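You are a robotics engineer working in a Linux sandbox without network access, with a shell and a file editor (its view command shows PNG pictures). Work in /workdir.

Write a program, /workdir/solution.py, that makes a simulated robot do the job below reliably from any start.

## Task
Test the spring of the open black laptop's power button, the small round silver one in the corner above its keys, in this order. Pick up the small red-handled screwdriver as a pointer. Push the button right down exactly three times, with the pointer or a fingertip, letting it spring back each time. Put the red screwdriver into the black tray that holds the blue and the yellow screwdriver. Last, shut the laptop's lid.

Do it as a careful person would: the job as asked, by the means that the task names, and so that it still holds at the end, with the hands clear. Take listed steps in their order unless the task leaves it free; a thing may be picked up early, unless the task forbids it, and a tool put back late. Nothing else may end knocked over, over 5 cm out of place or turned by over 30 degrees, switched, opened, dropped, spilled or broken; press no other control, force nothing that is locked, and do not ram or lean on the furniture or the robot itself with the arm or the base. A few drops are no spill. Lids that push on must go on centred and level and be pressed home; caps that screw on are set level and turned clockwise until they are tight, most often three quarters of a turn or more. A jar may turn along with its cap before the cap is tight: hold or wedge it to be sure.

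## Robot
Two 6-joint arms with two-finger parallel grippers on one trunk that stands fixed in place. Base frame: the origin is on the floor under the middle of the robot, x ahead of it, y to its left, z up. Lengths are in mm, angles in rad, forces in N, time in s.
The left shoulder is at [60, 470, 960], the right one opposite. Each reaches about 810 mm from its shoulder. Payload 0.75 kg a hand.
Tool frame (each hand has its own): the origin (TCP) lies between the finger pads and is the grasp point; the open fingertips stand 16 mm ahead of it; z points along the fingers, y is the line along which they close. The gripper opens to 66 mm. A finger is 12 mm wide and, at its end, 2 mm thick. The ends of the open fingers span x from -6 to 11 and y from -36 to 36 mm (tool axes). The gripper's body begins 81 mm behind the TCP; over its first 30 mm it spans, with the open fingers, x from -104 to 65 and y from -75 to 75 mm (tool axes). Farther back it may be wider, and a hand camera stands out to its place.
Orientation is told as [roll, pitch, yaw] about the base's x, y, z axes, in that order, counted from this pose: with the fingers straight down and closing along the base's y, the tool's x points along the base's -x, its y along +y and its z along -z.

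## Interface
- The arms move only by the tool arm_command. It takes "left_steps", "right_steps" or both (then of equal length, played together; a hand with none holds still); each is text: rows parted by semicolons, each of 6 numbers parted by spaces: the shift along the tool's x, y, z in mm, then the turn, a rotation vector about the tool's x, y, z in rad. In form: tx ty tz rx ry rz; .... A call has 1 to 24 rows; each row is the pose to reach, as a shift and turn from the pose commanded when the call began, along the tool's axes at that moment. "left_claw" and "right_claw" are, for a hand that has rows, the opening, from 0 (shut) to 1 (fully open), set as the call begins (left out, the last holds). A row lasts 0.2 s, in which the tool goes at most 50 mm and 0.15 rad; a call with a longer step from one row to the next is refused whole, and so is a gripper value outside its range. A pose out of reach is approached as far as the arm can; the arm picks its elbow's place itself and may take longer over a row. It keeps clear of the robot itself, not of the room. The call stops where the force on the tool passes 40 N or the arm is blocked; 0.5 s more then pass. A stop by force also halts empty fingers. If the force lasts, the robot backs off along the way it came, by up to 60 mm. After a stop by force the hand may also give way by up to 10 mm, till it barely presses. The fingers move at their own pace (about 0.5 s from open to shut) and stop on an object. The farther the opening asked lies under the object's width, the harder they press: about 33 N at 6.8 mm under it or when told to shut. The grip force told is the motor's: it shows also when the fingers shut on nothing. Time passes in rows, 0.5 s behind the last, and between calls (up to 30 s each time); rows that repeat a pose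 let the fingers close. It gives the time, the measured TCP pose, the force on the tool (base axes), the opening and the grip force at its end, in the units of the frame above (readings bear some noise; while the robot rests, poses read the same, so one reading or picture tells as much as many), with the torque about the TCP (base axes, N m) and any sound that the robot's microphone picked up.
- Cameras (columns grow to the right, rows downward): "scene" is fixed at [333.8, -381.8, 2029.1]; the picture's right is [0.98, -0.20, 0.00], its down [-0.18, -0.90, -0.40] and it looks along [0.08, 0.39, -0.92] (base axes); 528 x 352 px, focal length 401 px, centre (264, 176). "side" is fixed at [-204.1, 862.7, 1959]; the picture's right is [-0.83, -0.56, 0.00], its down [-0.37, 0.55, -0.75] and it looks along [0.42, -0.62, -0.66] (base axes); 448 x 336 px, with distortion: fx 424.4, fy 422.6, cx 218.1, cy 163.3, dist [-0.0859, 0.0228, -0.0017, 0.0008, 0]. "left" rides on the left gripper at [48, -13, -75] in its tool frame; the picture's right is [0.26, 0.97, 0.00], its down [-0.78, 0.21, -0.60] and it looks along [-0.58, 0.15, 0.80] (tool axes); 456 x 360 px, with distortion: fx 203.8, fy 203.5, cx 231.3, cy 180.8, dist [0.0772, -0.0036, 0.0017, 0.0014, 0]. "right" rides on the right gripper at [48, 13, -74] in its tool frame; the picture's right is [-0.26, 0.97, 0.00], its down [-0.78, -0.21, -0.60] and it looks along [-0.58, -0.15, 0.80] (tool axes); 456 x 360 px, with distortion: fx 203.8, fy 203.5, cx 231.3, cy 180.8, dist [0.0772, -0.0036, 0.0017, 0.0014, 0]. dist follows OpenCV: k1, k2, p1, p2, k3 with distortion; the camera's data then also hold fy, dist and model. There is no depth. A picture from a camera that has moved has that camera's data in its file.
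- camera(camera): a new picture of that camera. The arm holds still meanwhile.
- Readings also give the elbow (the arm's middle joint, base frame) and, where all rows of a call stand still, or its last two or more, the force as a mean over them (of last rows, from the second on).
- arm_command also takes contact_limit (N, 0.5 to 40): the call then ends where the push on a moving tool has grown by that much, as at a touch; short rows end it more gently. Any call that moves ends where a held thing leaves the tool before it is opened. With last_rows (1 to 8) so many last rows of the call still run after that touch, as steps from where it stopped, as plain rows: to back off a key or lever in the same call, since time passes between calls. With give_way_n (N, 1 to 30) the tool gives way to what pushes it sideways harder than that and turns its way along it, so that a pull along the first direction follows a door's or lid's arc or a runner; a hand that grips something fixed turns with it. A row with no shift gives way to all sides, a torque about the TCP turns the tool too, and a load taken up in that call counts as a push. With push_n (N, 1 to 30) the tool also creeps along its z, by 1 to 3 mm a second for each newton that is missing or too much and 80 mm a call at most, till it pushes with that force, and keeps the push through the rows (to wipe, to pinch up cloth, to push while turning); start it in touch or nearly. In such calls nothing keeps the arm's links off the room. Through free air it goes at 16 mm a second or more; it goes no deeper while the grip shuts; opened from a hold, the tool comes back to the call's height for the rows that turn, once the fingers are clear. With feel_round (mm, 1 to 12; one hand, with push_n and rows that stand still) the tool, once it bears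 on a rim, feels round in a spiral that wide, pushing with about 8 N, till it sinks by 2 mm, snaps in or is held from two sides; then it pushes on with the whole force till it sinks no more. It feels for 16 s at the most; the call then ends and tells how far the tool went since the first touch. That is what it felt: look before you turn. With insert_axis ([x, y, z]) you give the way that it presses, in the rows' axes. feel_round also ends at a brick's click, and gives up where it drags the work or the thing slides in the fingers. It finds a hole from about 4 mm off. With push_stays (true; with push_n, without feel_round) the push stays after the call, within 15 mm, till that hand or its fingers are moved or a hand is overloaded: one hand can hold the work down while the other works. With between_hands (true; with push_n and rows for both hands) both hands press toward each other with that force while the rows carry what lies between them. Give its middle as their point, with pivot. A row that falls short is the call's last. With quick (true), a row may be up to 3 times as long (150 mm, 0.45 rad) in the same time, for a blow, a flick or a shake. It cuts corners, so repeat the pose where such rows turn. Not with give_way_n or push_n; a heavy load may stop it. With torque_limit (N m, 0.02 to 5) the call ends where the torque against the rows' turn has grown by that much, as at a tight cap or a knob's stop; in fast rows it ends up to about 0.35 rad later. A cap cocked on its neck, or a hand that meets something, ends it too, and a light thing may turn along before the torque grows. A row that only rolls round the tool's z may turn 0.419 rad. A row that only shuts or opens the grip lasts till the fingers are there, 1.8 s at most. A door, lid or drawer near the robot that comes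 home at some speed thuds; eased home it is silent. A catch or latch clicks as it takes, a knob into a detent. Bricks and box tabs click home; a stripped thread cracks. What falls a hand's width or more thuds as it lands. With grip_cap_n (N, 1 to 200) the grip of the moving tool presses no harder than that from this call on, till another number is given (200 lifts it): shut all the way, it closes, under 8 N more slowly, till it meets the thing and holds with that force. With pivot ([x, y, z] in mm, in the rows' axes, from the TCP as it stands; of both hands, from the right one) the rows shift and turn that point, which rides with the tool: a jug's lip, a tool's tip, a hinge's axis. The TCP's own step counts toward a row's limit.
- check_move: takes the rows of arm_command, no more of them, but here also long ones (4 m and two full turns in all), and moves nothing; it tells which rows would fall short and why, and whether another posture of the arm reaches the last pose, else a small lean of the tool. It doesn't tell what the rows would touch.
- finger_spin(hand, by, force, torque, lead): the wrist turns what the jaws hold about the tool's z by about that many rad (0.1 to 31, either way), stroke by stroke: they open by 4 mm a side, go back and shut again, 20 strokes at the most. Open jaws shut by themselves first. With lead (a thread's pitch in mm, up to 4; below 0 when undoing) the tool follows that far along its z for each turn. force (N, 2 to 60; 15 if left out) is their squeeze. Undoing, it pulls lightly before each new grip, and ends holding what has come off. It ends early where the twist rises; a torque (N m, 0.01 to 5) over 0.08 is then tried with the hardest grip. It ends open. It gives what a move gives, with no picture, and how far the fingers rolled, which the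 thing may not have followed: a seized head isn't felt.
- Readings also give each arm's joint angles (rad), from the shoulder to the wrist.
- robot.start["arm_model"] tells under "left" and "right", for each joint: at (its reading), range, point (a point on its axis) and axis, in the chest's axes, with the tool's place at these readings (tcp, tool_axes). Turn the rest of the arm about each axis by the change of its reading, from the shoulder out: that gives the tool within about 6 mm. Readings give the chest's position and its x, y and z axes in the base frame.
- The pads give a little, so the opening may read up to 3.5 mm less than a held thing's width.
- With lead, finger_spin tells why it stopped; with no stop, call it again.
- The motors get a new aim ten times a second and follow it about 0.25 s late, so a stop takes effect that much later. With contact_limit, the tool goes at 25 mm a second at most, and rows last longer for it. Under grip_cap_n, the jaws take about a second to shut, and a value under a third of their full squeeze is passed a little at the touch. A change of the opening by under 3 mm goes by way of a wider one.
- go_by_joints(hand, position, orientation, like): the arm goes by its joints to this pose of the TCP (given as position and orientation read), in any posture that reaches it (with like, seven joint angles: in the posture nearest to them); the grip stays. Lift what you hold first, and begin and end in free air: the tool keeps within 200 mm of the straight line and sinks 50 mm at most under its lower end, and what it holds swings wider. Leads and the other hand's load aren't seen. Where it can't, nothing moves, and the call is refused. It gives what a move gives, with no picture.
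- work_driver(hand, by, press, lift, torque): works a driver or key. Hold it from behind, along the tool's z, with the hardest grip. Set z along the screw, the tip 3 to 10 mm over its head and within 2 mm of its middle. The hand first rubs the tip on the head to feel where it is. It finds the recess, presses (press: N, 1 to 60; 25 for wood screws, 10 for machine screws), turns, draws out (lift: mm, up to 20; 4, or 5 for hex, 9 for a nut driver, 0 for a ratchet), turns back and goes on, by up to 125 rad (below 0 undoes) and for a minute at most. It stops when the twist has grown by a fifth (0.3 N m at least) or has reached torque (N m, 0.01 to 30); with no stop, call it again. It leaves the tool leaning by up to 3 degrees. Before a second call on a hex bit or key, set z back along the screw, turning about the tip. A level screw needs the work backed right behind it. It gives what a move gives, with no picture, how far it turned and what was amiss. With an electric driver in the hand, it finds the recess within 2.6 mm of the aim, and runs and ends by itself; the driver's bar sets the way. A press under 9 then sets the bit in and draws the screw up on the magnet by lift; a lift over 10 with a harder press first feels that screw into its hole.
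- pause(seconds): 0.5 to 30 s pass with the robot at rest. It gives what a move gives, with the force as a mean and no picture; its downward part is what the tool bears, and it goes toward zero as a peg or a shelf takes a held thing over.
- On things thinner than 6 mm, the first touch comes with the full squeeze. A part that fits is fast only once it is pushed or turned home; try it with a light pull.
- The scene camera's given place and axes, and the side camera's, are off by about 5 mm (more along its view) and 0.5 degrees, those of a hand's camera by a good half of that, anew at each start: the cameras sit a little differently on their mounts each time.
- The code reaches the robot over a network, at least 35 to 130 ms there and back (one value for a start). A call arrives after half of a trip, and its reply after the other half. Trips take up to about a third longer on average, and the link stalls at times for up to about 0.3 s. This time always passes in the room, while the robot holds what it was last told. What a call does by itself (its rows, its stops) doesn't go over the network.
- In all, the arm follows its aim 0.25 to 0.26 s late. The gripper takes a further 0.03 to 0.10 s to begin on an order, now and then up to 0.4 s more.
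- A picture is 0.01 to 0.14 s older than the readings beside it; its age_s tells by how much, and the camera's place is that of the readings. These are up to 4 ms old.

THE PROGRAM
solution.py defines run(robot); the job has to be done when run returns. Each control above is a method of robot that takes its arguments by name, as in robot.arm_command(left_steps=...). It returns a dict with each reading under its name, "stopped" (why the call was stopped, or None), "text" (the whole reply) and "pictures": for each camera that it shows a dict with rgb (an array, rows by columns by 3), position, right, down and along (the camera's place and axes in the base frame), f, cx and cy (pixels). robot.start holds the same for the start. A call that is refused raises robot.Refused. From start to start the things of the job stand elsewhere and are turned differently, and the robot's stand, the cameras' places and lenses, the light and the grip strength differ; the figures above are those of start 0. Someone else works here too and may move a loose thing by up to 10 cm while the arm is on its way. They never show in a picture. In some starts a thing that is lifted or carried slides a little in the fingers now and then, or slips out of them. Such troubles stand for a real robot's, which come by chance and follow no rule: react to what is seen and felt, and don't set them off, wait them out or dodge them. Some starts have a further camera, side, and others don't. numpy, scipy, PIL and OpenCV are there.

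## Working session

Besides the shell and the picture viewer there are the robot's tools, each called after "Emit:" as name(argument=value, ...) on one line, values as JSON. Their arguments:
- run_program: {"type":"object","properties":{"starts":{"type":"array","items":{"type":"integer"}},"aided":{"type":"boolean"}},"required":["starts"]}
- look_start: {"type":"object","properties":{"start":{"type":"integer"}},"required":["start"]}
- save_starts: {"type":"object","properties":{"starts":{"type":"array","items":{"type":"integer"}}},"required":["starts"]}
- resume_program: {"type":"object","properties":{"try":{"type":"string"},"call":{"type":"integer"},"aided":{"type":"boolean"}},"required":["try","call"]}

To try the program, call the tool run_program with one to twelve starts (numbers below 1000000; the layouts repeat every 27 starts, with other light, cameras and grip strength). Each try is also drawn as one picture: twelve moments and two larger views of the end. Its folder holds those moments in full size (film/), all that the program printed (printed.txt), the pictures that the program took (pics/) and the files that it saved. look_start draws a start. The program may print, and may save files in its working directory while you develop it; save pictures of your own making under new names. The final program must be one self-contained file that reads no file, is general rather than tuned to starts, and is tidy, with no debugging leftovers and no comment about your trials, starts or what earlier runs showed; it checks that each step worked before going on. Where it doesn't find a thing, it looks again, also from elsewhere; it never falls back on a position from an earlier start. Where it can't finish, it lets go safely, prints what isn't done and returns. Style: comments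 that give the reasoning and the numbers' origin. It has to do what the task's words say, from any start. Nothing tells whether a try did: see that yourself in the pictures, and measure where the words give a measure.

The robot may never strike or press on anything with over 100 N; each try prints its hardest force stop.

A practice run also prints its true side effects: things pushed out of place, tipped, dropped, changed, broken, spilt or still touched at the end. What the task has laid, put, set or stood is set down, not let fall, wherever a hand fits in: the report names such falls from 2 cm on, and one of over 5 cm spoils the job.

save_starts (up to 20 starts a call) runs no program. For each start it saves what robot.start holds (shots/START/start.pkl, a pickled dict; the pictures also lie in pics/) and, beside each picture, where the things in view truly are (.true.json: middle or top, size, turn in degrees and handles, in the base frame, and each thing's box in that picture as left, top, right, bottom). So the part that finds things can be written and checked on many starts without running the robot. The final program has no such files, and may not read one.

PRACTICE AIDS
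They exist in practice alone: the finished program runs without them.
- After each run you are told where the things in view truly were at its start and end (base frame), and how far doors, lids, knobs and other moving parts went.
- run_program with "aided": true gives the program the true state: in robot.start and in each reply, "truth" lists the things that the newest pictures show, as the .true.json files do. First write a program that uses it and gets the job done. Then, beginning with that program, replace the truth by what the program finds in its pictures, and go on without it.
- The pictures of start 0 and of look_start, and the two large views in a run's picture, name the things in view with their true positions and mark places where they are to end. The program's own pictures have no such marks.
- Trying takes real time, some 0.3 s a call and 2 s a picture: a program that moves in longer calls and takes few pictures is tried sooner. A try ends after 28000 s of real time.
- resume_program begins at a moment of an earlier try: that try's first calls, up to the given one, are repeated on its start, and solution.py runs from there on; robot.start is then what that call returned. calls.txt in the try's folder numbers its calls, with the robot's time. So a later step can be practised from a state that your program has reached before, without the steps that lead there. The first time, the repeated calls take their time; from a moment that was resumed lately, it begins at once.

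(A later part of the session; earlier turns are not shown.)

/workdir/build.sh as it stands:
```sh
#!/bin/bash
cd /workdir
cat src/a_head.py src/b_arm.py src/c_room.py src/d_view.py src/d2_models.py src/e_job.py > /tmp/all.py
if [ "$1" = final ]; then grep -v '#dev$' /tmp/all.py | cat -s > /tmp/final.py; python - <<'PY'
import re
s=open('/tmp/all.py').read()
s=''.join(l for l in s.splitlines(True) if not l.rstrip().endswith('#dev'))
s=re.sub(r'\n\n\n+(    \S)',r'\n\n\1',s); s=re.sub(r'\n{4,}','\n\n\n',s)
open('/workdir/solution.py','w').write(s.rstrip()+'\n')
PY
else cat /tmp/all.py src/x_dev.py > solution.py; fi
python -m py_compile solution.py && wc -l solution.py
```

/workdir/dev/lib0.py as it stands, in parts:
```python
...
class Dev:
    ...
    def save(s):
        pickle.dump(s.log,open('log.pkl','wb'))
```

```bash
cd /workdir && export OMP_NUM_THREADS=1 OPENBLAS_NUM_THREADS=1 && ./build.sh && cat sm.sh && cat src/x_dev.py && ls runs | tail -5
```

```text
1613 solution.py
#!/bin/bash
# short account of runs: sm.sh '025*'
cd /workdir; export OMP_NUM_THREADS=1 OPENBLAS_NUM_THREADS=1
for r in runs/$1; do echo -n "${r#runs/} side:$(ls $r/pics | grep -c side) "; grep -E "missed|SETBACK|wide|fetch|search|reach|pointer \(|grip False|21.00 [0-9.-]*\)|look_at|heard: [^c]|click, " $r/notes.txt | sed -E 's/ +/ /g; s/the red screwdriver has //' | awk '/look_at/{n++; if(n<=2) next} /pointer/{p=$0; next} {printf "%s; ", substr($0,1,70)} END{print p}'; done
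python - "$1" <<'P'
import sys,glob,re,numpy as np
for tag in ('held','locate the laptop','locate the red screwdriver','locate the tray','stowed','inspect','sight the laptop','sight the tray','sight the red screwdriver'):
    v=[]
    for f in glob.glob(f'/workdir/runs/{sys.argv[1]}/notes.txt'):
        v+=[(float(m),f.split('/')[-2][9:]) for m in re.findall(r'\] +'+tag+r' (-?[\d.]+)',open(f).read())]
    v.sort(); 
    if tag=='sight the laptop': print('  shut max',[x for x in v if x[0]<.3][-1:],end=''); v=[x for x in v if x[0]>=.3]
    print('  '+tag,len(v),' '.join('%.2f@%s'%x for x in v[:4]))
P


import pickle, traceback
np.set_printoptions(precision=1, suppress=True, linewidth=200)
LOG = []
def fmt(v):
    if isinstance(v, (float, np.floating)): return "%.2f" % v
    if isinstance(v, tuple): return "(" + " ".join(map(fmt, v)) + ")"
    return str(v)
def note(*a):
    with open("notes.txt", "a") as f: print("[%d]" % (len(LOG) - 1), *map(fmt, a), file=f)
def keep(tag, **data):
    LOG[-1][2].setdefault("kept", []).append((tag, data))
def state(arm, goal):
    r = arm.link.reading
    return "t=%.0f at %s err %s ang %.1f qerr %s bias %s F %s gap %.1f" % (r["clock"], arm.tool[:3, 3], arm.tool[:3, 3] - goal[:3, 3], np.degrees(angle_between(arm.tool, goal)),
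        np.round(1000 * wrap(arm.joints - arm.solve(goal))).astype(int), np.round(1000 * arm.bias).astype(int), r[arm.side + "_force"], arm.gap)
class Spy:
    def __init__(s, robot):
        s.robot, s.start, s.Refused = robot, robot.start, robot.Refused
        LOG.append(("start", {}, dict(robot.start)))
    def __getattr__(s, name):
        def call(**kw):
            j = s.__dict__.get("job")
            if j: LOG[-1][2]["snap"] = dict({k: getattr(j, k) for k in ("laptop", "tray", "driver", "held", "lane", "presses", "lid_angle", "overlap", "mount_error")},
                arms={a.side: (a.aim.copy(), a.bias.copy(), a.holding) for a in (j.left, j.right)})
            o = getattr(s.robot, name)(**kw)
            LOG.append((name, kw, dict(o)))
            extra = [l for l in o["text"].splitlines() if l.startswith("heard") or "reach" in l]
            if o.get("stopped") or extra: note("   !!", o.get("stopped"), extra)
            return o
        return call
033_start131
033_start132
033_start133
033_start134
033_start135
```

Emit:
run_program(starts=[136,137,138,139,140,141,142,143,144,145,146,147], aided=true)

```text
start 136: the program ran to its end; ended at 260 s after 90 calls; force stops 0; side effects: none; picture: runs/034_start136/film.png
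truly, at the start (base frame, mm): precision screwdriver middle [484.0, -386.0, 887.0], turned 138.0 degrees; screwdriver tray top [482.0, -241.0, 884.0], turned -90.0 degrees; laptop lid middle [483.0, 50.0, 1017.0], turned to 85.3 degrees (shut 0.0, open 120.0); scrubbing brush middle [447.0, 550.0, 922.0], turned 0.0 degrees; vice jaw middle [360.0, 740.0, 950.0], slid to 0.0 (shut 0.0, open 80.0); vice screw bar middle [285.0, 740.0, 926.0], turned to 0.0 degrees (shut 0.0, open -200.0); precision screwdriver middle [480.0, -279.0, 891.0], turned -93.0 degrees; edge connector strip middle [448.0, 241.0, 881.0], turned -114.0 degrees; screwdriver tray middle [482.0, -241.0, 900.0], turned -93.0 degrees; memory board middle [539.0, 291.0, 881.0], turned 2.0 degrees; precision screwdriver middle [483.0, -227.0, 891.0], turned -93.0 degrees; antenna lead middle [392.0, -137.0, 870.0]
truly, at the end (base frame, mm): precision screwdriver middle [479.0, -255.0, 891.0], turned -93.0 degrees; screwdriver tray top [482.0, -241.0, 884.0], turned -90.0 degrees; laptop lid middle [382.0, 41.0, 912.0], turned to -0.0 degrees (shut 0.0, open 120.0); scrubbing brush middle [447.0, 550.0, 922.0], turned 0.0 degrees; vice jaw middle [360.0, 740.0, 950.0], slid to 0.0 (shut 0.0, open 80.0); vice screw bar middle [285.0, 740.0, 926.0], turned to 0.0 degrees (shut 0.0, open -200.0); precision screwdriver middle [480.0, -279.0, 891.0], turned -93.0 degrees; edge connector strip middle [448.0, 241.0, 881.0], turned -114.0 degrees; screwdriver tray middle [482.0, -241.0, 900.0], turned -93.0 degrees; memory board middle [539.0, 291.0, 881.0], turned 2.0 degrees; precision screwdriver middle [483.0, -227.0, 891.0], turned -93.0 degrees; antenna lead middle [392.0, -137.0, 870.0]; antenna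 lead middle [412.0, -143.0, 868.0]; board fragment middle [650.0, -550.0, 884.0], turned -90.0 degrees; plastic offcut middle [577.0, -199.0, 922.0], turned -145.0 degrees; board fragment middle [617.0, -243.0, 896.0], turned 131.0 degrees
truly, parts that move: laptop lid turns from 0 (shut) to 120 (open) degrees: 85.3 at the start, -0 to 85.3 on the way, -0 at the end; vice jaw slides from 0 (shut) to 80 (open) mm: 0 at the start, 0 to 0 on the way, 0 at the end; vice screw bar turns from 0 (shut) to -200 (open) degrees: 0 at the start, 0 to 0 on the way, 0 at the end; laptop power button slides from 0 (shut) to 1 (open) mm: -0 at the start, -0 to 1.1 on the way, -0 at the end
All done.

start 137: the program ran to its end; ended at 272 s after 98 calls; force stops 0; side effects: none; picture: runs/034_start137/film.png
truly, at the start (base frame, mm): precision screwdriver middle [557.0, -410.0, 887.0], turned 110.0 degrees; screwdriver tray top [436.0, -208.0, 884.0], turned 72.0 degrees; laptop lid middle [483.0, 100.0, 1017.0], turned to 85.3 degrees (shut 0.0, open 120.0); scrubbing brush middle [447.0, 600.0, 922.0], turned 0.0 degrees; plastic offcut middle [333.0, -219.0, 922.0], turned 17.0 degrees; edge connector strip middle [448.0, 291.0, 881.0], turned -114.0 degrees; vice jaw middle [360.0, 790.0, 950.0], slid to 0.0 (shut 0.0, open 80.0); precision screwdriver middle [431.0, -221.0, 891.0], turned 69.0 degrees; memory board middle [539.0, 341.0, 881.0], turned 2.0 degrees; vice screw bar middle [285.0, 790.0, 926.0], turned to 0.0 degrees (shut 0.0, open -200.0); screwdriver tray middle [436.0, -208.0, 900.0], turned 69.0 degrees; precision screwdriver middle [450.0, -173.0, 891.0], turned 69.0 degrees; board fragment middle [650.0, -500.0,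 884.0], turned -90.0 degrees; coax socket middle [639.0, 360.0, 885.0], turned -140.0 degrees
truly, at the end (base frame, mm): precision screwdriver middle [438.0, -197.0, 891.0], turned 69.0 degrees; screwdriver tray top [436.0, -208.0, 884.0], turned 72.0 degrees; laptop lid middle [382.0, 91.0, 912.0], turned to -0.0 degrees (shut 0.0, open 120.0); scrubbing brush middle [447.0, 600.0, 922.0], turned 0.0 degrees; plastic offcut middle [333.0, -219.0, 922.0], turned 17.0 degrees; edge connector strip middle [448.0, 291.0, 881.0], turned -114.0 degrees; memory board middle [539.0, 341.0, 881.0], turned 2.0 degrees; precision screwdriver middle [431.0, -221.0, 891.0], turned 69.0 degrees; vice jaw middle [360.0, 790.0, 950.0], slid to 0.0 (shut 0.0, open 80.0); screwdriver tray middle [436.0, -208.0, 900.0], turned 69.0 degrees; vice screw bar middle [285.0, 790.0, 926.0], turned to 0.0 degrees (shut 0.0, open -200.0); precision screwdriver middle [450.0, -173.0, 891.0], turned 69.0 degrees; coax socket middle [639.0, 360.0, 885.0], turned -140.0 degrees; board fragment middle [650.0, -500.0, 884.0], turned -90.0 degrees; plastic offcut middle [653.0, 355.0, 891.0], turned -76.0 degrees; flex offcut middle [663.0, 339.0, 890.0], turned -116.0 degrees
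truly, parts that move: laptop lid turns from 0 (shut) to 120 (open) degrees: 85.3 at the start, -0 to 85.3 on the way, -0 at the end; vice jaw slides from 0 (shut) to 80 (open) mm: 0 at the start, 0 to 0 on the way, 0 at the end; vice screw bar turns from 0 (shut) to -200 (open) degrees: 0 at the start, 0 to 0 on the way, 0 at the end; laptop power button slides from 0 (shut) to 1 (open) mm: -0 at the start, -0 to 1.1 on the way, -0 at the end; disk eraser switch turns from -22 (shut) to 22 (open) degrees: -22 at the start, -22 to -22 on the way, -22 at the end; disk eraser drawer slides from 0 (shut) to 125 (open) mm: 0 at the start, 0 to 0 on the way, 0 at the end
All done.

start 138: the program ran to its end; ended at 280 s after 100 calls; force stops 0; side effects: none; picture: runs/034_start138/film.png
truly, at the start (base frame, mm): precision screwdriver middle [669.0, -384.0, 887.0], turned 23.0 degrees; screwdriver tray top [469.0, -250.0, 884.0], turned 110.0 degrees; laptop lid middle [483.0, 50.0, 1017.0], turned to 85.3 degrees (shut 0.0, open 120.0); scrubbing brush middle [447.0, 550.0, 922.0], turned 0.0 degrees; plastic offcut middle [394.0, -322.0, 922.0], turned 55.0 degrees; vice jaw middle [360.0, 740.0, 950.0], slid to 0.0 (shut 0.0, open 80.0); vice screw bar middle [285.0, 740.0, 926.0], turned to 0.0 degrees (shut 0.0, open -200.0); precision screwdriver middle [473.0, -263.0, 891.0], turned 106.0 degrees; screwdriver tray middle [469.0, -250.0, 900.0], turned 106.0 degrees; precision screwdriver middle [458.0, -214.0, 891.0], turned 106.0 degrees; edge connector strip middle [448.0, 241.0, 881.0], turned -114.0 degrees; memory board middle [539.0, 291.0, 881.0], turned 2.0 degrees; spray bottle trigger middle [595.0, 748.0, 1105.0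], turned to -0.0 degrees (shut 0.0, open 20.0); coax socket middle [588.0, 270.0, 885.0], turned -76.0 degrees; antenna lead middle [392.0, -137.0, 870.0]; coax socket middle [610.0, 288.0, 885.0], turned -38.0 degrees
truly, at the end (base frame, mm): precision screwdriver middle [466.0, -242.0, 891.0], turned 107.0 degrees; screwdriver tray top [469.0, -250.0, 884.0], turned 110.0 degrees; laptop lid middle [382.0, 41.0, 912.0], turned to -0.0 degrees (shut 0.0, open 120.0); scrubbing brush middle [447.0, 550.0, 922.0], turned 0.0 degrees; plastic offcut middle [394.0, -321.0, 922.0], turned 55.0 degrees; vice jaw middle [360.0, 740.0, 950.0], slid to 0.0 (shut 0.0, open 80.0); precision screwdriver middle [480.0, -285.0, 891.0], turned -71.0 degrees; vice screw bar middle [285.0, 740.0, 926.0], turned to 0.0 degrees (shut 0.0, open -200.0); screwdriver tray middle [469.0, -250.0, 900.0], turned 106.0 degrees; edge connector strip middle [448.0, 241.0, 881.0], turned -114.0 degrees; precision screwdriver middle [458.0, -213.0, 891.0], turned 106.0 degrees; memory board middle [539.0, 291.0, 881.0], turned 2.0 degrees; spray bottle trigger middle [595.0, 748.0, 1105.0], turned to -0.0 degrees (shut 0.0, open 20.0); coax socket middle [588.0, 270.0, 885.0], turned -76.0 degrees; coax socket middle [610.0, 288.0, 885.0], turned -38.0 degrees; antenna lead middle [392.0, -137.0, 870.0]
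truly, parts that move: laptop lid turns from 0 (shut) to 120 (open) degrees: 85.3 at the start, -0 to 85.3 on the way, -0 at the end; vice jaw slides from 0 (shut) to 80 (open) mm: 0 at the start, 0 to 0 on the way, 0 at the end; vice screw bar turns from 0 (shut) to -200 (open) degrees: 0 at the start, 0 to 0 on the way, 0 at the end; spray bottle trigger turns from 0 (shut) to 20 (open) degrees: -0 at the start, -0 to -0 on the way, -0 at the end; laptop power button slides from 0 (shut) to 1 (open) mm: -0 at the start, -0 to 1.1 on the way, -0 at the end
All done.

start 139: the program ran to its end; ended at 309 s after 116 calls; force stops 0; side effects: none; picture: runs/034_start139/film.png
truly, at the start (base frame, mm): precision screwdriver middle [705.0, -350.0, 887.0], turned 44.0 degrees; screwdriver tray top [532.0, -191.0, 884.0], turned -90.0 degrees; laptop lid middle [533.0, 100.0, 1017.0], turned to 85.3 degrees (shut 0.0, open 120.0); scrubbing brush middle [497.0, 600.0, 922.0], turned 0.0 degrees; vice screw bar middle [335.0, 790.0, 926.0], turned to 0.0 degrees (shut 0.0, open -200.0); vice jaw middle [410.0, 790.0, 950.0], slid to 0.0 (shut 0.0, open 80.0); memory board middle [589.0, 341.0, 881.0], turned 2.0 degrees; precision screwdriver middle [530.0, -229.0, 891.0], turned -93.0 degrees
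truly, at the end (base frame, mm): precision screwdriver middle [533.0, -205.0, 891.0], turned 87.0 degrees; screwdriver tray top [532.0, -193.0, 884.0], turned -89.0 degrees; laptop lid middle [432.0, 91.0, 912.0], turned to -0.0 degrees (shut 0.0, open 120.0); scrubbing brush middle [497.0, 600.0, 922.0], turned 0.0 degrees; vice screw bar middle [335.0, 790.0, 926.0], turned to 0.0 degrees (shut 0.0, open -200.0); vice jaw middle [410.0, 790.0, 950.0], slid to 0.0 (shut 0.0, open 80.0); memory board middle [589.0, 341.0, 881.0], turned 2.0 degrees; precision screwdriver middle [530.0, -240.0, 891.0], turned -93.0 degrees; screwdriver tray middle [532.0, -193.0, 900.0], turned -93.0 degrees; coax socket middle [638.0, 320.0, 885.0], turned -76.0 degrees; precision screwdriver middle [532.0, -188.0, 891.0], turned 67.0 degrees; coax socket middle [660.0, 338.0, 885.0], turned -38.0 degrees
truly, parts that move: laptop lid turns from 0 (shut) to 120 (open) degrees: 85.3 at the start, -0 to 85.3 on the way, -0 at the end; vice screw bar turns from 0 (shut) to -200 (open) degrees: 0 at the start, 0 to 0 on the way, 0 at the end; vice jaw slides from 0 (shut) to 80 (open) mm: 0 at the start, 0 to 0 on the way, 0 at the end; laptop power button slides from 0 (shut) to 1 (open) mm: -0 at the start, -0 to 1.1 on the way, -0 at the end
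All done.

start 140: the program ran to its end; ended at 277 s after 95 calls; force stops 0; side effects: none; picture: runs/034_start140/film.png
truly, at the start (base frame, mm): precision screwdriver middle [511.0, -337.0, 887.0], turned 87.0 degrees; screwdriver tray top [482.0, -241.0, 884.0], turned -90.0 degrees; laptop lid middle [483.0, 50.0, 1017.0], turned to 85.3 degrees (shut 0.0, open 120.0); scrubbing brush middle [447.0, 550.0, 922.0], turned 0.0 degrees; vice jaw middle [360.0, 740.0, 950.0], slid to 0.0 (shut 0.0, open 80.0); vice screw bar middle [285.0, 740.0, 926.0], turned to 0.0 degrees (shut 0.0, open -200.0); edge connector strip middle [448.0, 241.0, 881.0], turned -114.0 degrees; precision screwdriver middle [480.0, -279.0, 891.0], turned -93.0 degrees; screwdriver tray middle [482.0, -241.0, 900.0], turned -93.0 degrees; memory board middle [539.0, 291.0, 881.0], turned 2.0 degrees; spray bottle trigger middle [595.0, 748.0, 1105.0], turned to -0.0 degrees (shut 0.0, open 20.0); precision screwdriver middle [483.0, -227.0, 891.0], turned -93.0 degrees; coax socket middle [588.0, 270.0, 885.0], turned -76.0 degrees; coax socket middle [610.0, 288.0, 885.0], turned -38.0 degrees
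truly, at the end (base frame, mm): precision screwdriver middle [478.0, -252.0, 891.0], turned -93.0 degrees; screwdriver tray top [482.0, -241.0, 884.0], turned -90.0 degrees; laptop lid middle [381.0, 42.0, 912.0], turned to -0.0 degrees (shut 0.0, open 120.0); scrubbing brush middle [447.0, 550.0, 922.0], turned 0.0 degrees; vice jaw middle [360.0, 740.0, 950.0], slid to 0.0 (shut 0.0, open 80.0); vice screw bar middle [285.0, 740.0, 926.0], turned to 0.0 degrees (shut 0.0, open -200.0); edge connector strip middle [448.0, 241.0, 881.0], turned -114.0 degrees; precision screwdriver middle [480.0, -279.0, 891.0], turned -93.0 degrees; screwdriver tray middle [482.0, -241.0, 900.0], turned -93.0 degrees; memory board middle [539.0, 291.0, 881.0], turned 2.0 degrees; precision screwdriver middle [483.0, -227.0, 891.0], turned -93.0 degrees; spray bottle trigger middle [595.0, 748.0, 1105.0], turned to -0.0 degrees (shut 0.0, open 20.0); coax socket middle [588.0, 270.0, 885.0], turned -76.0 degrees; coax socket middle [610.0, 288.0, 885.0], turned -38.0 degrees; antenna lead middle [392.0, -137.0, 870.0]; antenna lead middle [412.0, -142.0, 868.0]
truly, parts that move: laptop lid turns from 0 (shut) to 120 (open) degrees: 85.3 at the start, -0 to 85.3 on the way, -0 at the end; vice jaw slides from 0 (shut) to 80 (open) mm: 0 at the start, 0 to 0 on the way, 0 at the end; vice screw bar turns from 0 (shut) to -200 (open) degrees: 0 at the start, 0 to 0 on the way, 0 at the end; spray bottle trigger turns from 0 (shut) to 20 (open) degrees: -0 at the start, -0 to -0 on the way, -0 at the end; laptop power button slides from 0 (shut) to 1 (open) mm: -0 at the start, -0 to 1.1 on the way, -0 at the end
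All done.

start 141: the program ran to its end; ended at 286 s after 98 calls; force stops 0; side effects: none; picture: runs/034_start141/film.png
truly, at the start (base frame, mm): precision screwdriver middle [508.0, -284.0, 887.0], turned -48.0 degrees; screwdriver tray top [482.0, -141.0, 884.0], turned -90.0 degrees; laptop lid middle [483.0, 150.0, 1017.0], turned to 85.3 degrees (shut 0.0, open 120.0); scrubbing brush middle [447.0, 650.0, 922.0], turned 0.0 degrees; memory board middle [539.0, 391.0, 881.0], turned 2.0 degrees; coax socket middle [588.0, 370.0, 885.0], turned -76.0 degrees; coax socket middle [610.0, 388.0, 885.0], turned -38.0 degrees; coax socket middle [603.0, 349.0, 885.0], turned -76.0 degrees; laptop middle [384.0, 143.0, 894.0], turned -86.0 degrees; coax socket middle [618.0, 369.0, 885.0], turned -22.0 degrees; vice jaw middle [360.0, 840.0, 950.0], slid to 0.0 (shut 0.0, open 80.0); coax socket middle [639.0, 410.0, 885.0], turned -140.0 degrees; vice screw bar middle [285.0, 840.0, 926.0], turned to 0.0 degrees (shut 0.0, open -200.0); plastic offcut middle [653.0, 405.0, 891.0], turned -76.0 degrees; precision screwdriver middle [480.0, -179.0, 891.0], turned -93.0 degrees; board fragment middle [650.0, -450.0, 884.0], turned -90.0 degrees
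truly, at the end (base frame, mm): precision screwdriver middle [481.0, -152.0, 891.0], turned 86.0 degrees; screwdriver tray top [483.0, -137.0, 884.0], turned -91.0 degrees; laptop lid middle [382.0, 141.0, 912.0], turned to -0.0 degrees (shut 0.0, open 120.0); scrubbing brush middle [447.0, 650.0, 922.0], turned 0.0 degrees; memory board middle [539.0, 391.0, 881.0], turned 2.0 degrees; coax socket middle [588.0, 370.0, 885.0], turned -76.0 degrees; coax socket middle [610.0, 388.0, 885.0], turned -38.0 degrees; coax socket middle [603.0, 349.0, 885.0], turned -76.0 degrees; coax socket middle [618.0, 369.0, 885.0], turned -22.0 degrees; laptop middle [384.0, 141.0, 894.0], turned -87.0 degrees; coax socket middle [639.0, 410.0, 885.0], turned -140.0 degrees; vice jaw middle [360.0, 840.0, 950.0], slid to 0.0 (shut 0.0, open 80.0); plastic offcut middle [653.0, 405.0, 891.0], turned -76.0 degrees; vice screw bar middle [285.0, 840.0, 926.0], turned to 0.0 degrees (shut 0.0, open -200.0); board fragment middle [650.0, -450.0, 884.0], turned -90.0 degrees; wire link middle [634.0, 324.0, 881.0], turned -90.0 degrees
truly, parts that move: laptop lid turns from 0 (shut) to 120 (open) degrees: 85.3 at the start, -0 to 85.3 on the way, -0 at the end; vice jaw slides from 0 (shut) to 80 (open) mm: 0 at the start, 0 to 0 on the way, 0 at the end; vice screw bar turns from 0 (shut) to -200 (open) degrees: 0 at the start, 0 to 0 on the way, 0 at the end; laptop power button slides from 0 (shut) to 1 (open) mm: -0 at the start, -0 to 1.1 on the way, -0 at the end
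All done.

start 142: the program ran to its end; ended at 313 s after 125 calls; force stops 0; side effects: none; picture: runs/034_start142/film.png
truly, at the start (base frame, mm): precision screwdriver middle [576.0, -397.0, 887.0], turned -35.0 degrees; screwdriver tray top [432.0, -241.0, 884.0], turned -90.0 degrees; laptop lid middle [433.0, 50.0, 1017.0], turned to 85.3 degrees (shut 0.0, open 120.0); scrubbing brush middle [397.0, 550.0, 922.0], turned 0.0 degrees; vice jaw middle [310.0, 740.0, 950.0], slid to 0.0 (shut 0.0, open 80.0); precision screwdriver middle [430.0, -279.0, 891.0], turned -93.0 degrees; vice screw bar middle [235.0, 740.0, 926.0], turned to 0.0 degrees (shut 0.0, open -200.0); edge connector strip middle [398.0, 241.0, 881.0], turned -114.0 degrees; screwdriver tray middle [432.0, -241.0, 900.0], turned -93.0 degrees; memory board middle [489.0, 291.0, 881.0], turned 2.0 degrees; precision screwdriver middle [433.0, -227.0, 891.0], turned -93.0 degrees; board fragment middle [600.0, -550.0, 884.0], turned -90.0 degrees; plastic offcut middle [527.0, -199.0, 922.0], turned -145.0 degrees; board fragment middle [567.0, -243.0, 896.0], turned 131.0 degrees; antenna lead middle [363.0, -142.0, 868.0]; antenna lead middle [342.0, -137.0, 870.0]
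truly, at the end (base frame, mm): precision screwdriver middle [430.0, -253.0, 891.0], turned -94.0 degrees; screwdriver tray top [432.0, -241.0, 884.0], turned -90.0 degrees; laptop lid middle [332.0, 41.0, 912.0], turned to -0.0 degrees (shut 0.0, open 120.0); scrubbing brush middle [397.0, 550.0, 922.0], turned 0.0 degrees; vice jaw middle [310.0, 740.0, 950.0], slid to 0.0 (shut 0.0, open 80.0); precision screwdriver middle [430.0, -279.0, 891.0], turned -93.0 degrees; edge connector strip middle [398.0, 241.0, 881.0], turned -114.0 degrees; vice screw bar middle [235.0, 740.0, 926.0], turned to 0.0 degrees (shut 0.0, open -200.0); memory board middle [489.0, 291.0, 881.0], turned 2.0 degrees; screwdriver tray middle [432.0, -241.0, 900.0], turned -93.0 degrees; precision screwdriver middle [433.0, -227.0, 891.0], turned -93.0 degrees; board fragment middle [600.0, -550.0, 884.0], turned -90.0 degrees; plastic offcut middle [527.0, -199.0, 922.0], turned -145.0 degrees; board fragment middle [567.0, -243.0, 896.0], turned 131.0 degrees; antenna lead middle [362.0, -143.0, 868.0]; shielded socket middle [633.0, 352.0, 888.0], turned 93.0 degrees
truly, parts that move: laptop lid turns from 0 (shut) to 120 (open) degrees: 85.3 at the start, -0 to 85.3 on the way, -0 at the end; vice jaw slides from 0 (shut) to 80 (open) mm: 0 at the start, 0 to 0 on the way, 0 at the end; vice screw bar turns from 0 (shut) to -200 (open) degrees: 0 at the start, 0 to 0 on the way, 0 at the end; laptop power button slides from 0 (shut) to 1 (open) mm: -0 at the start, -0 to 1.1 on the way, -0 at the end; spray bottle trigger turns from 0 (shut) to 20 (open) degrees: -0 at the start, -0 to -0 on the way, -0 at the end
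All done.

start 143: the program ran to its end; ended at 286 s after 103 calls; force stops 0; side effects: none; picture: runs/034_start143/film.png
truly, at the start (base frame, mm): precision screwdriver middle [544.0, -474.0, 887.0], turned -66.0 degrees; screwdriver tray top [497.0, -279.0, 884.0], turned -85.0 degrees; laptop lid middle [533.0, 50.0, 1017.0], turned to 85.3 degrees (shut 0.0, open 120.0); scrubbing brush middle [497.0, 550.0, 922.0], turned 0.0 degrees; vice screw bar middle [335.0, 740.0, 926.0], turned to 0.0 degrees (shut 0.0, open -200.0); vice jaw middle [410.0, 740.0, 950.0], slid to 0.0 (shut 0.0, open 80.0); screwdriver tray middle [497.0, -279.0, 900.0], turned -88.0 degrees; precision screwdriver middle [498.0, -317.0, 891.0], turned -88.0 degrees; precision screwdriver middle [497.0, -265.0, 891.0], turned -88.0 degrees; memory board middle [589.0, 291.0, 881.0], turned 2.0 degrees; plastic offcut middle [588.0, -229.0, 922.0], turned -140.0 degrees
truly, at the end (base frame, mm): precision screwdriver middle [495.0, -291.0, 891.0], turned -89.0 degrees; screwdriver tray top [497.0, -279.0, 884.0], turned -85.0 degrees; laptop lid middle [431.0, 43.0, 912.0], turned to -0.0 degrees (shut 0.0, open 120.0); scrubbing brush middle [497.0, 550.0, 922.0], turned 0.0 degrees; vice screw bar middle [335.0, 740.0, 926.0], turned to 0.0 degrees (shut 0.0, open -200.0); vice jaw middle [410.0, 740.0, 950.0], slid to 0.0 (shut 0.0, open 80.0); screwdriver tray middle [497.0, -279.0, 900.0], turned -88.0 degrees; precision screwdriver middle [498.0, -317.0, 891.0], turned -88.0 degrees; precision screwdriver middle [497.0, -265.0, 891.0], turned -88.0 degrees; memory board middle [589.0, 291.0, 881.0], turned 2.0 degrees; plastic offcut middle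 [588.0, -229.0, 922.0], turned -140.0 degrees; antenna lead middle [442.0, -136.0, 870.0]; antenna lead middle [462.0, -142.0, 868.0]
truly, parts that move: laptop lid turns from 0 (shut) to 120 (open) degrees: 85.3 at the start, -0 to 85.3 on the way, -0 at the end; vice screw bar turns from 0 (shut) to -200 (open) degrees: 0 at the start, 0 to 0 on the way, 0 at the end; vice jaw slides from 0 (shut) to 80 (open) mm: 0 at the start, 0 to 0 on the way, 0 at the end; disk eraser switch turns from -22 (shut) to 22 (open) degrees: -22 at the start, -22 to -22 on the way, -22 at the end; laptop power button slides from 0 (shut) to 1 (open) mm: -0 at the start, -0 to 1.1 on the way, -0 at the end
All done.

start 144: the program ran to its end; ended at 290 s after 102 calls; force stops 0; side effects: none; picture: runs/034_start144/film.png
truly, at the start (base frame, mm): precision screwdriver middle [460.0, -433.0, 887.0], turned -123.0 degrees; screwdriver tray top [482.0, -241.0, 884.0], turned -90.0 degrees; laptop lid middle [483.0, 50.0, 1017.0], turned to 85.3 degrees (shut 0.0, open 120.0); scrubbing brush middle [447.0, 550.0, 922.0], turned 0.0 degrees; vice jaw middle [360.0, 740.0, 950.0], slid to 0.0 (shut 0.0, open 80.0); vice screw bar middle [285.0, 740.0, 926.0], turned to 0.0 degrees (shut 0.0, open -200.0); screwdriver tray middle [482.0, -241.0, 900.0], turned -93.0 degrees; memory board middle [539.0, 291.0, 881.0], turned 2.0 degrees; precision screwdriver middle [483.0, -227.0, 891.0], turned -93.0 degrees; coax socket middle [588.0, 270.0, 885.0], turned -76.0 degrees
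truly, at the end (base frame, mm): precision screwdriver middle [479.0, -252.0, 891.0], turned 87.0 degrees; screwdriver tray top [482.0, -240.0, 884.0], turned -90.0 degrees; laptop lid middle [382.0, 41.0, 912.0], turned to -0.0 degrees (shut 0.0, open 120.0); scrubbing brush middle [447.0, 550.0, 922.0], turned 0.0 degrees; vice jaw middle [360.0, 740.0, 950.0], slid to 0.0 (shut 0.0, open 80.0); vice screw bar middle [285.0, 740.0, 926.0], turned to 0.0 degrees (shut 0.0, open -200.0); screwdriver tray middle [482.0, -240.0, 900.0], turned -93.0 degrees; memory board middle [539.0, 291.0, 881.0], turned 2.0 degrees; precision screwdriver middle [483.0, -226.0, 891.0], turned -93.0 degrees; spray bottle trigger middle [595.0, 748.0, 1105.0], turned to -0.0 degrees (shut 0.0, open 20.0); coax socket middle [588.0, 270.0, 885.0], turned -76.0 degrees; coax socket middle [610.0, 288.0, 885.0], turned -38.0 degrees; board fragment middle [650.0, -550.0, 884.0], turned -90.0 degrees; plastic offcut middle [577.0, -198.0, 922.0], turned -145.0 degrees; coax socket middle [639.0, 310.0, 885.0], turned -140.0 degrees; coax socket middle [603.0, 249.0, 885.0], turned -76.0 degrees
truly, parts that move: laptop lid turns from 0 (shut) to 120 (open) degrees: 85.3 at the start, -0 to 85.3 on the way, -0 at the end; vice jaw slides from 0 (shut) to 80 (open) mm: 0 at the start, 0 to 0 on the way, 0 at the end; vice screw bar turns from 0 (shut) to -200 (open) degrees: 0 at the start, 0 to 0 on the way, 0 at the end; disk eraser switch turns from -22 (shut) to 22 (open) degrees: -22 at the start, -22 to -22 on the way, -22 at the end; laptop power button slides from 0 (shut) to 1 (open) mm: -0 at the start, -0 to 1.1 on the way, -0 at the end; erase button slides from 0 (shut) to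 3 (open) mm: -0 at the start, -0 to -0 on the way, -0 at the end; disk eraser drawer slides from 0 (shut) to 125 (open) mm: 0 at the start, 0 to 0 on the way, 0 at the end; spray bottle trigger turns from 0 (shut) to 20 (open) degrees: -0 at the start, -0 to -0 on the way, -0 at the end
All done.

start 145: the program ran to its end; ended at 281 s after 97 calls; force stops 0; side effects: none; picture: runs/034_start145/film.png
truly, at the start (base frame, mm): precision screwdriver middle [459.0, -247.0, 887.0], turned 17.0 degrees; screwdriver tray top [532.0, -91.0, 884.0], turned -90.0 degrees; laptop lid middle [533.0, 200.0, 1017.0], turned to 85.3 degrees (shut 0.0, open 120.0); edge connector strip middle [498.0, 391.0, 881.0], turned -114.0 degrees; scrubbing brush middle [497.0, 700.0, 922.0], turned 0.0 degrees; memory board middle [589.0, 441.0, 881.0], turned 2.0 degrees; laptop middle [434.0, 193.0, 894.0], turned -86.0 degrees; coax socket middle [638.0, 420.0, 885.0], turned -76.0 degrees
truly, at the end (base frame, mm): precision screwdriver middle [532.0, -99.0, 891.0], turned 87.0 degrees; screwdriver tray top [531.0, -95.0, 884.0], turned -89.0 degrees; laptop lid middle [432.0, 192.0, 912.0], turned to -0.0 degrees (shut 0.0, open 120.0); edge connector strip middle [498.0, 391.0, 881.0], turned -114.0 degrees; scrubbing brush middle [497.0, 700.0, 922.0], turned 0.0 degrees; memory board middle [589.0, 441.0, 881.0], turned 2.0 degrees; laptop middle [434.0, 192.0, 894.0], turned -87.0 degrees; coax socket middle [638.0, 420.0, 885.0], turned -76.0 degrees; coax socket middle [653.0, 399.0, 885.0], turned -76.0 degrees; coax socket middle [660.0, 438.0, 885.0], turned -38.0 degrees; coax socket middle [668.0, 419.0, 885.0], turned -22.0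 degrees; coax socket middle [689.0, 460.0, 885.0], turned -140.0 degrees
truly, parts that move: laptop lid turns from 0 (shut) to 120 (open) degrees: 85.3 at the start, -0 to 85.3 on the way, -0 at the end; laptop power button slides from 0 (shut) to 1 (open) mm: -0 at the start, -0 to 1.1 on the way, -0 at the end
All done.

start 146: the program ran to its end; ended at 281 s after 105 calls; force stops 0; side effects: none; picture: runs/034_start146/film.png
truly, at the start (base frame, mm): precision screwdriver middle [483.0, -377.0, 887.0], turned 97.0 degrees; screwdriver tray top [532.0, -241.0, 884.0], turned -90.0 degrees; laptop lid middle [533.0, 50.0, 1017.0], turned to 85.3 degrees (shut 0.0, open 120.0); scrubbing brush middle [497.0, 550.0, 922.0], turned 0.0 degrees; vice screw bar middle [335.0, 740.0, 926.0], turned to 0.0 degrees (shut 0.0, open -200.0); vice jaw middle [410.0, 740.0, 950.0], slid to 0.0 (shut 0.0, open 80.0); precision screwdriver middle [530.0, -279.0, 891.0], turned -93.0 degrees; screwdriver tray middle [532.0, -241.0, 900.0], turned -93.0 degrees; memory board middle [589.0, 291.0, 881.0], turned 2.0 degrees; precision screwdriver middle [533.0, -227.0, 891.0], turned -93.0 degrees; spray bottle trigger middle [645.0, 748.0, 1105.0], turned to -0.0 degrees (shut 0.0, open 20.0)
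truly, at the end (base frame, mm): precision screwdriver middle [531.0, -254.0, 891.0], turned -93.0 degrees; screwdriver tray top [532.0, -241.0, 884.0], turned -90.0 degrees; laptop lid middle [432.0, 42.0, 912.0], turned to -0.0 degrees (shut 0.0, open 120.0); scrubbing brush middle [497.0, 550.0, 922.0], turned 0.0 degrees; vice screw bar middle [335.0, 740.0, 926.0], turned to 0.0 degrees (shut 0.0, open -200.0); vice jaw middle [410.0, 740.0, 950.0], slid to 0.0 (shut 0.0, open 80.0); precision screwdriver middle [530.0, -279.0, 891.0], turned -93.0 degrees; screwdriver tray middle [532.0, -241.0, 900.0], turned -93.0 degrees; memory board middle [589.0, 291.0, 881.0], turned 2.0 degrees; precision screwdriver middle [533.0, -227.0, 891.0], turned -93.0 degrees; antenna lead middle [442.0, -137.0, 870.0]; antenna lead middle [462.0, -142.0, 868.0]; spray bottle trigger middle [645.0, 748.0, 1105.0], turned to -0.0 degrees (shut 0.0, open 20.0)
truly, parts that move: laptop lid turns from 0 (shut) to 120 (open) degrees: 85.3 at the start, -0 to 85.3 on the way, -0 at the end; vice screw bar turns from 0 (shut) to -200 (open) degrees: 0 at the start, 0 to 0 on the way, 0 at the end; vice jaw slides from 0 (shut) to 80 (open) mm: 0 at the start, 0 to 0 on the way, 0 at the end; spray bottle trigger turns from 0 (shut) to 20 (open) degrees: -0 at the start, -0 to -0 on the way, -0 at the end; laptop power button slides from 0 (shut) to 1 (open) mm: -0 at the start, -0 to 1.1 on the way, -0 at the end
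All done.

start 147: the program ran to its end; ended at 267 s after 94 calls; force stops 0; side effects: none; picture: runs/034_start147/film.png
truly, at the start (base frame, mm): precision screwdriver middle [591.0, -378.0, 887.0], turned 16.0 degrees; screwdriver tray top [419.0, -282.0, 884.0], turned -51.0 degrees; laptop lid middle [433.0, 100.0, 1017.0], turned to 85.3 degrees (shut 0.0, open 120.0); scrubbing brush middle [397.0, 600.0, 922.0], turned 0.0 degrees; edge connector strip middle [398.0, 291.0, 881.0], turned -114.0 degrees; screwdriver tray middle [419.0, -282.0, 900.0], turned -55.0 degrees; precision screwdriver middle [441.0, -313.0, 891.0], turned -55.0 degrees; memory board middle [489.0, 341.0, 881.0], turned 2.0 degrees; precision screwdriver middle [411.0, -271.0, 891.0], turned -55.0 degrees; vice jaw middle [310.0, 790.0, 950.0], slid to 0.0 (shut 0.0, open 80.0); coax socket middle [560.0, 338.0, 885.0], turned -38.0 degrees; vice screw bar middle [235.0, 790.0, 926.0], turned to 0.0 degrees (shut 0.0, open -200.0); plastic offcut middle [467.0, -190.0, 922.0], turned -106.0 degrees; board fragment middle [600.0, -500.0, 884.0], turned -90.0 degrees; coax socket middle [568.0, 319.0, 885.0], turned -22.0 degrees; coax socket middle [589.0, 360.0, 885.0], turned -140.0 degrees
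truly, at the end (base frame, mm): precision screwdriver middle [424.0, -291.0, 891.0], turned 125.0 degrees; screwdriver tray top [418.0, -280.0, 884.0], turned -52.0 degrees; laptop lid middle [332.0, 92.0, 912.0], turned to -0.0 degrees (shut 0.0, open 120.0); scrubbing brush middle [397.0, 600.0, 922.0], turned 0.0 degrees; edge connector strip middle [398.0, 291.0, 881.0], turned -114.0 degrees; screwdriver tray middle [418.0, -280.0, 900.0], turned -55.0 degrees; precision screwdriver middle [435.0, -304.0, 891.0], turned -88.0 degrees; memory board middle [489.0, 341.0, 881.0], turned 2.0 degrees; precision screwdriver middle [412.0, -272.0, 891.0], turned -55.0 degrees; vice jaw middle [310.0, 790.0, 950.0], slid to 0.0 (shut 0.0, open 80.0); coax socket middle [560.0, 338.0, 885.0], turned -38.0 degrees; board fragment middle [600.0, -500.0, 884.0], turned -90.0 degrees; plastic offcut middle [467.0, -190.0, 922.0], turned -107.0 degrees; coax socket middle [568.0, 319.0, 885.0], turned -22.0 degrees; coax socket middle [589.0, 360.0, 885.0], turned -140.0 degrees; vice screw bar middle [235.0, 790.0, 926.0], turned to 0.0 degrees (shut 0.0, open -200.0)
truly, parts that move: laptop lid turns from 0 (shut) to 120 (open) degrees: 85.3 at the start, -0 to 85.3 on the way, -0 at the end; vice jaw slides from 0 (shut) to 80 (open) mm: 0 at the start, 0 to 0 on the way, 0 at the end; vice screw bar turns from 0 (shut) to -200 (open) degrees: 0 at the start, 0 to 0 on the way, 0 at the end; laptop power button slides from 0 (shut) to 1 (open) mm: -0 at the start, -0 to 1.1 on the way, -0 at the end
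All done.
```

```bash
cd /workdir && export OMP_NUM_THREADS=1 OPENBLAS_NUM_THREADS=1 && ./sm.sh '034*'; python tr.py '034*'; ls runs/034_start147/pics | tail -12; tail -32 runs/034_start147/notes.txt | cut -c1-220
```

```text
034_start136 side:18 [30] pointer (61 28 -35 10.26)
034_start137 side:20 [15] wide fit 0.07 0.53; [38] pointer (61 25 -30 9.50)
034_start138 side:18 [32] pointer (61 25 -30 11.17)
034_start139 side:20 [11] grip False (20 -36 0 20 30.00 7.50); [13] grip False (20 -27 0 20 30.00 18.02); [15] grip False (20 -27 0 20 30.00 17.36); [17] grip False (20 -27 0 20 30.00 16.96); [24] fetch [-90.6 -53.1 0. ] 30.06; [54] pointer (61 25 -40 13.12)
034_start140 side:18 [57] wide fit 0.47 0.49; [67] look_at [ 480.9 -240. 881.4] 330 75 0; [32] pointer (58 28 -30 7.60)
034_start141 side:18 [34] pointer (61 31 -20 6.54)
034_start142 side:22 [32] SETBACK slipped out of the fingers False [ 600.1 -364.7 908.4]; [58] pointer (61 28 -35 9.89)
034_start143 side:18 [36] pointer (61 25 -30 10.17)
034_start144 side:20 [18] wide fit 0.06 0.39; [18] search 0.40 [ 428.7 -471. 882.1]; [76] look_at [ 484.1 -240.3 879.9] 330 75 0; [41] pointer (55 28 -35 9.75)
034_start145 side:18 [32] pointer (61 28 -35 10.28)
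034_start146 side:20 [17] wide fit 0.06 0.33; [17] search 0.23 [ 407.4 -448.6 870. ]; [21] look_at [ 448.2 -378.1 886. ] 330 75 0; [80] look_at [ 531.7 -244.6 879.4] 330 75 0; [42] pointer (52 31 -50 10.82)
034_start147 side:18 [33] pointer (64 25 -35 9.16)
  held 153 0.39@139 0.39@139 0.41@139 0.41@139
  locate the laptop 90 0.42@147 0.45@136 0.45@136 0.45@138
  locate the red screwdriver 50 0.33@146 0.39@144 0.53@137 0.54@147
  locate the tray 56 0.27@139 0.35@147 0.38@145 0.40@141
  stowed 12 0.65@142 0.66@144 0.66@147 0.68@138
  inspect 24 0.57@142 0.59@142 0.61@136 0.62@144
  shut max [(0.17, '137')]  sight the laptop 49 0.45@137 0.45@137 0.46@137 0.47@136
  sight the tray 13 0.36@144 0.49@137 0.61@136 0.61@144
  sight the red screwdriver 32 0.25@146 0.27@146 0.30@140 0.43@142
034_start136 60:RED [ -4 131   4]; 89:lid [-101   -9 -105]
034_start137 15:RED [-18 -53   0]; 68:RED [-100  266    3]; 97:lid [-101   -9 -105]
034_start138 71:RED [-203  141    3]; 77:RED [ 14 -42   1]; 79:RED [-14  43   0]; 79:RED [ 14 -43   0]; 80:RED [-14  43   0]; 80:RED [ 14 -43   0]; 83:RED [-14  43   0]; 99:lid [-101   -9 -105]; 99:RED [ 14 -43   0]; 100:RED [-14  43   0]; 100:RED [ 14 -43   0]
034_start139 34:RED [-81 -44   0]; 88:RED [-91 191   4]; 94:RED [ 0 -2  0]; 94:tray [ 0 -2  0]; 94:screwd [  0 -11   0]; 94:screwd [ -1 -11   0]; 115:lid [-101   -9 -105]
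034_start140 63:RED [-33  84   4]; 94:lid [-102   -8 -105]
034_start141 68:RED [-27 131   4]; 74:tray [1 4 0]; 74:screwd [ 0 11  0]; 74:screwd [ 1 10  0]; 97:lid [-101   -9 -105]
034_start142 94:RED [-146  143    3]; 124:lid [-101   -9 -105]
034_start143 69:RED [-49 183   5]; 102:lid [-102   -7 -105]
034_start144 18:RED [ 19 -72   0]; 72:RED [ -1 252   4]; 101:lid [-101   -9 -105]
034_start145 68:RED [ 73 144   5]; 75:RED [ 0  4 -1]; 75:tray [-1 -4  0]; 75:screwd [ -1 -11   0]; 75:screwd [-1 -9  0]; 96:lid [-101   -8 -105]
034_start146 17:RED [ -1 -58   0]; 76:RED [ 50 181   5]; 104:lid [-101   -8 -105]
034_start147 64:RED [-166   85    4]; 70:RED [-1  2  0]; 70:tray [-1  2  0]; 70:screwd [-6  9  0]; 93:lid [-101   -8 -105]
088_scene.json
088_scene.png
089_side.json
089_side.png
093_scene.json
093_scene.png
094_side.json
094_side.png
114_scene.json
114_scene.png
115_side.json
115_side.png
[57]    laying (0 0 0 14.69)
[57]    off 2.50
[57]    laying (0 0 0 14.69)
[58] homing 20 t=170 at [ 390.1 -318.6  918.4] err [-0.6 -0.3  0.4] ang 0.3 qerr [-1 -2  1  3  1  0] bias [-1  5 -5  0  1  0] F [0.9, 1.3, 6.0] gap 12.0
[59]    held 0.60 [36.3  0.5  8.3] [-0.2  0.9] [60. 60. 60.]
[59]    locate the tray 0.48 [ 418.  -285.4  878.6] [-0.6  1.9 34. ]
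[59]    laying (0 0 0 14.42)
[59]    off 1.66
[59]    laying (0 0 0 14.42)
[61]    stroke 900.70 0.68 3 [-0.7, -1.0, 6.8]
[62]    stroke 900.20 3.66 3 [-6.3, -2.7, 9.1]
[63]    stroke 900.00 7.45 3 [-10.3, -5.0, 14.3]
[63] down t=177 at [ 391.1 -319.6  900. ] err [-0.5 -1.5  2.2] ang 0.8 qerr [ 1  0 -9 -8 20 -3] bias [-1  5 -6  0  2  0] F [-10.3, -5.0, 14.3] gap 11.8
[64]    held 0.59 [36.4  0.5  8.1] [-0.3  1.2] [59. 59. 59.]
[64]    locate the tray 0.41 [ 419.2 -286.   878.8] [ 0.6  2.  34. ]
[64] inside [-79.  -11.6  12.9] [ 75.  -10.9  10.4]
[68] look_at [ 419.9 -286.   878.8] 330 75 0
[68] travel right 2 1.46 [ 309.5 -322.  1094.5]
[70] inspect 0.64 [ 411.6 -285.9  874.3]
[70]    fine 0.59 [ 411.8 -286.2  874. ]
[70] stowed 0.66
[70] inside [-78.6 -13.3  12.1] [ 75.3 -11.7  11.6]
[70] travel right 2 -124.20 [ 309.9 -470.1 1110. ]
[73] sight the laptop 0.56 2.06 fixed [429.  -36.3 905. ] 3.71
[73] travel left 3 -22.08 [ 480.4  323.3 1093.8]
[77] sight the laptop 0.56 2.06 fixed [429.1 -36.5 905. ] 3.63
[78] behind t=216 at [ 485.4  233.8 1092.6] err [-1.2  0.4 -1.2] ang 0.4 qerr [ 0 -2  4  8 -2 -4] bias [ 0  2 -3 -8  2  1] F [-14.7, 4.1, -3.4] gap 0.0
[87]    stroke 930.30 11.75 3 [-4.8, 8.6, 24.9]
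[88]    stroke 930.60 15.04 3 [-9.3, 7.5, 23.9]
[88] closed True t=255 at [353.6 219.3 930.6] err [ 0.9 -1.4 -1.7] ang 1.6 qerr [ -1   0  17 -43 -26  44] bias [ 0  2 -3 -8  2  1] F [-9.3, 7.5, 23.9] gap 0.0
[90] travel left 2 -74.63 [ 309.9  469.9 1110. ]
[94] sight the laptop 0.15 0.50 fixed [636.   -7.6 905. ] 36.17
```

View /workdir/runs/034_start147/film.png

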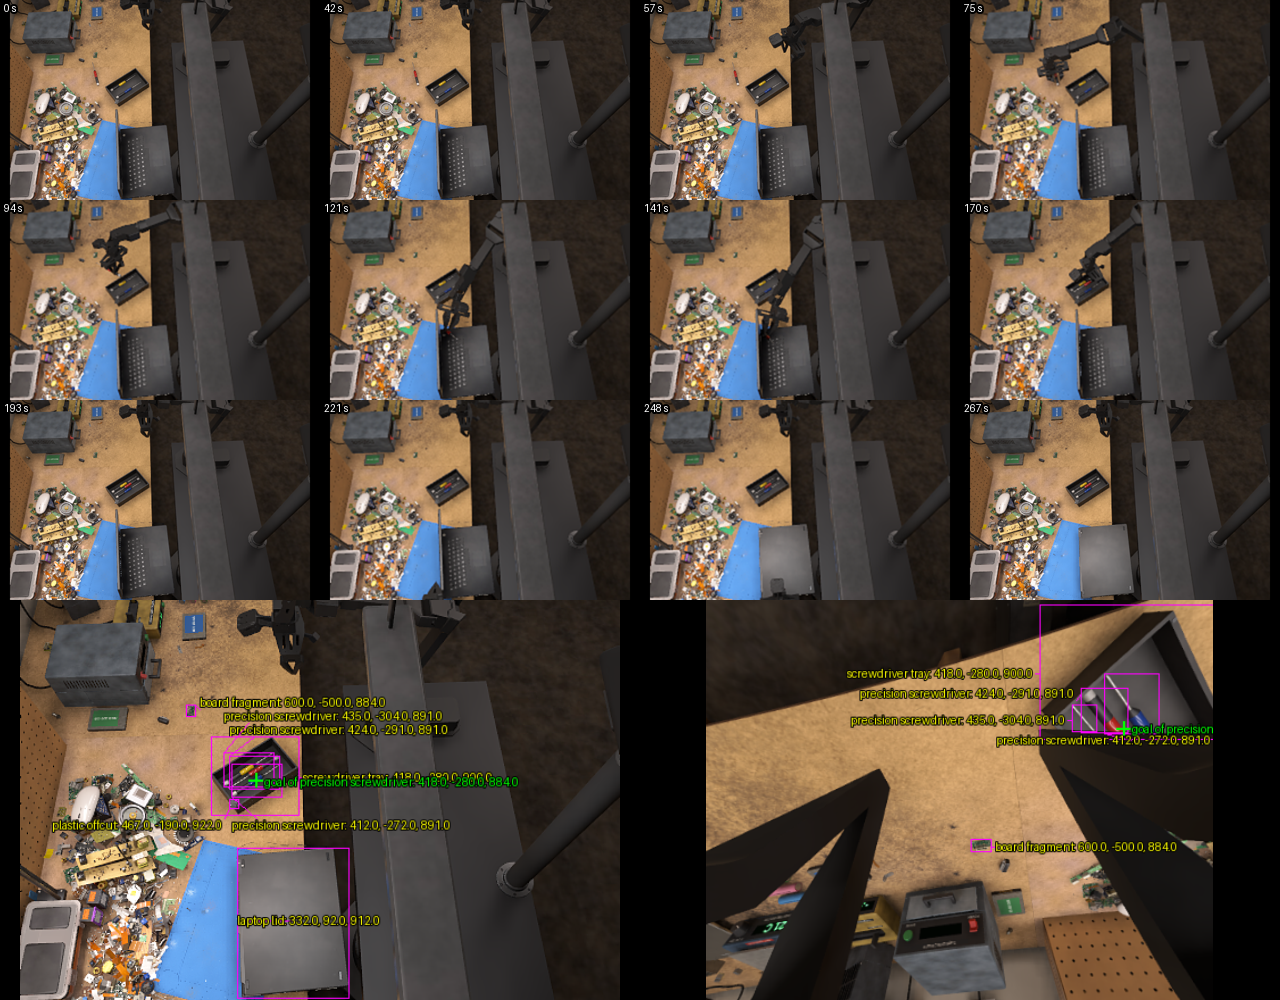

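```bash
cd /workdir && ls runs/034_start147/pics | grep right | grep png | tail -8 && python - <<'P'
from PIL import Image
import glob
fs=sorted(glob.glob('/workdir/runs/034_start147/pics/*right.png'))
sel=[fs[2]]+fs[-5:]
W=Image.new('RGB',(456*3,360*2))
for i,f in enumerate(sel): W.paste(Image.open(f).convert('RGB'),(456*(i%3),360*(i//3)))
W.save('/workdir/v/z.png'); print(sel)
P
```

```text
050_right.png
055_right.png
059_right.png
068_right.png
070_right.png
073_right.png
078_right.png
085_right.png
['/workdir/runs/034_start147/pics/010_right.png', '/workdir/runs/034_start147/pics/068_right.png', '/workdir/runs/034_start147/pics/070_right.png', '/workdir/runs/034_start147/pics/073_right.png', '/workdir/runs/034_start147/pics/078_right.png', '/workdir/runs/034_start147/pics/085_right.png']
```

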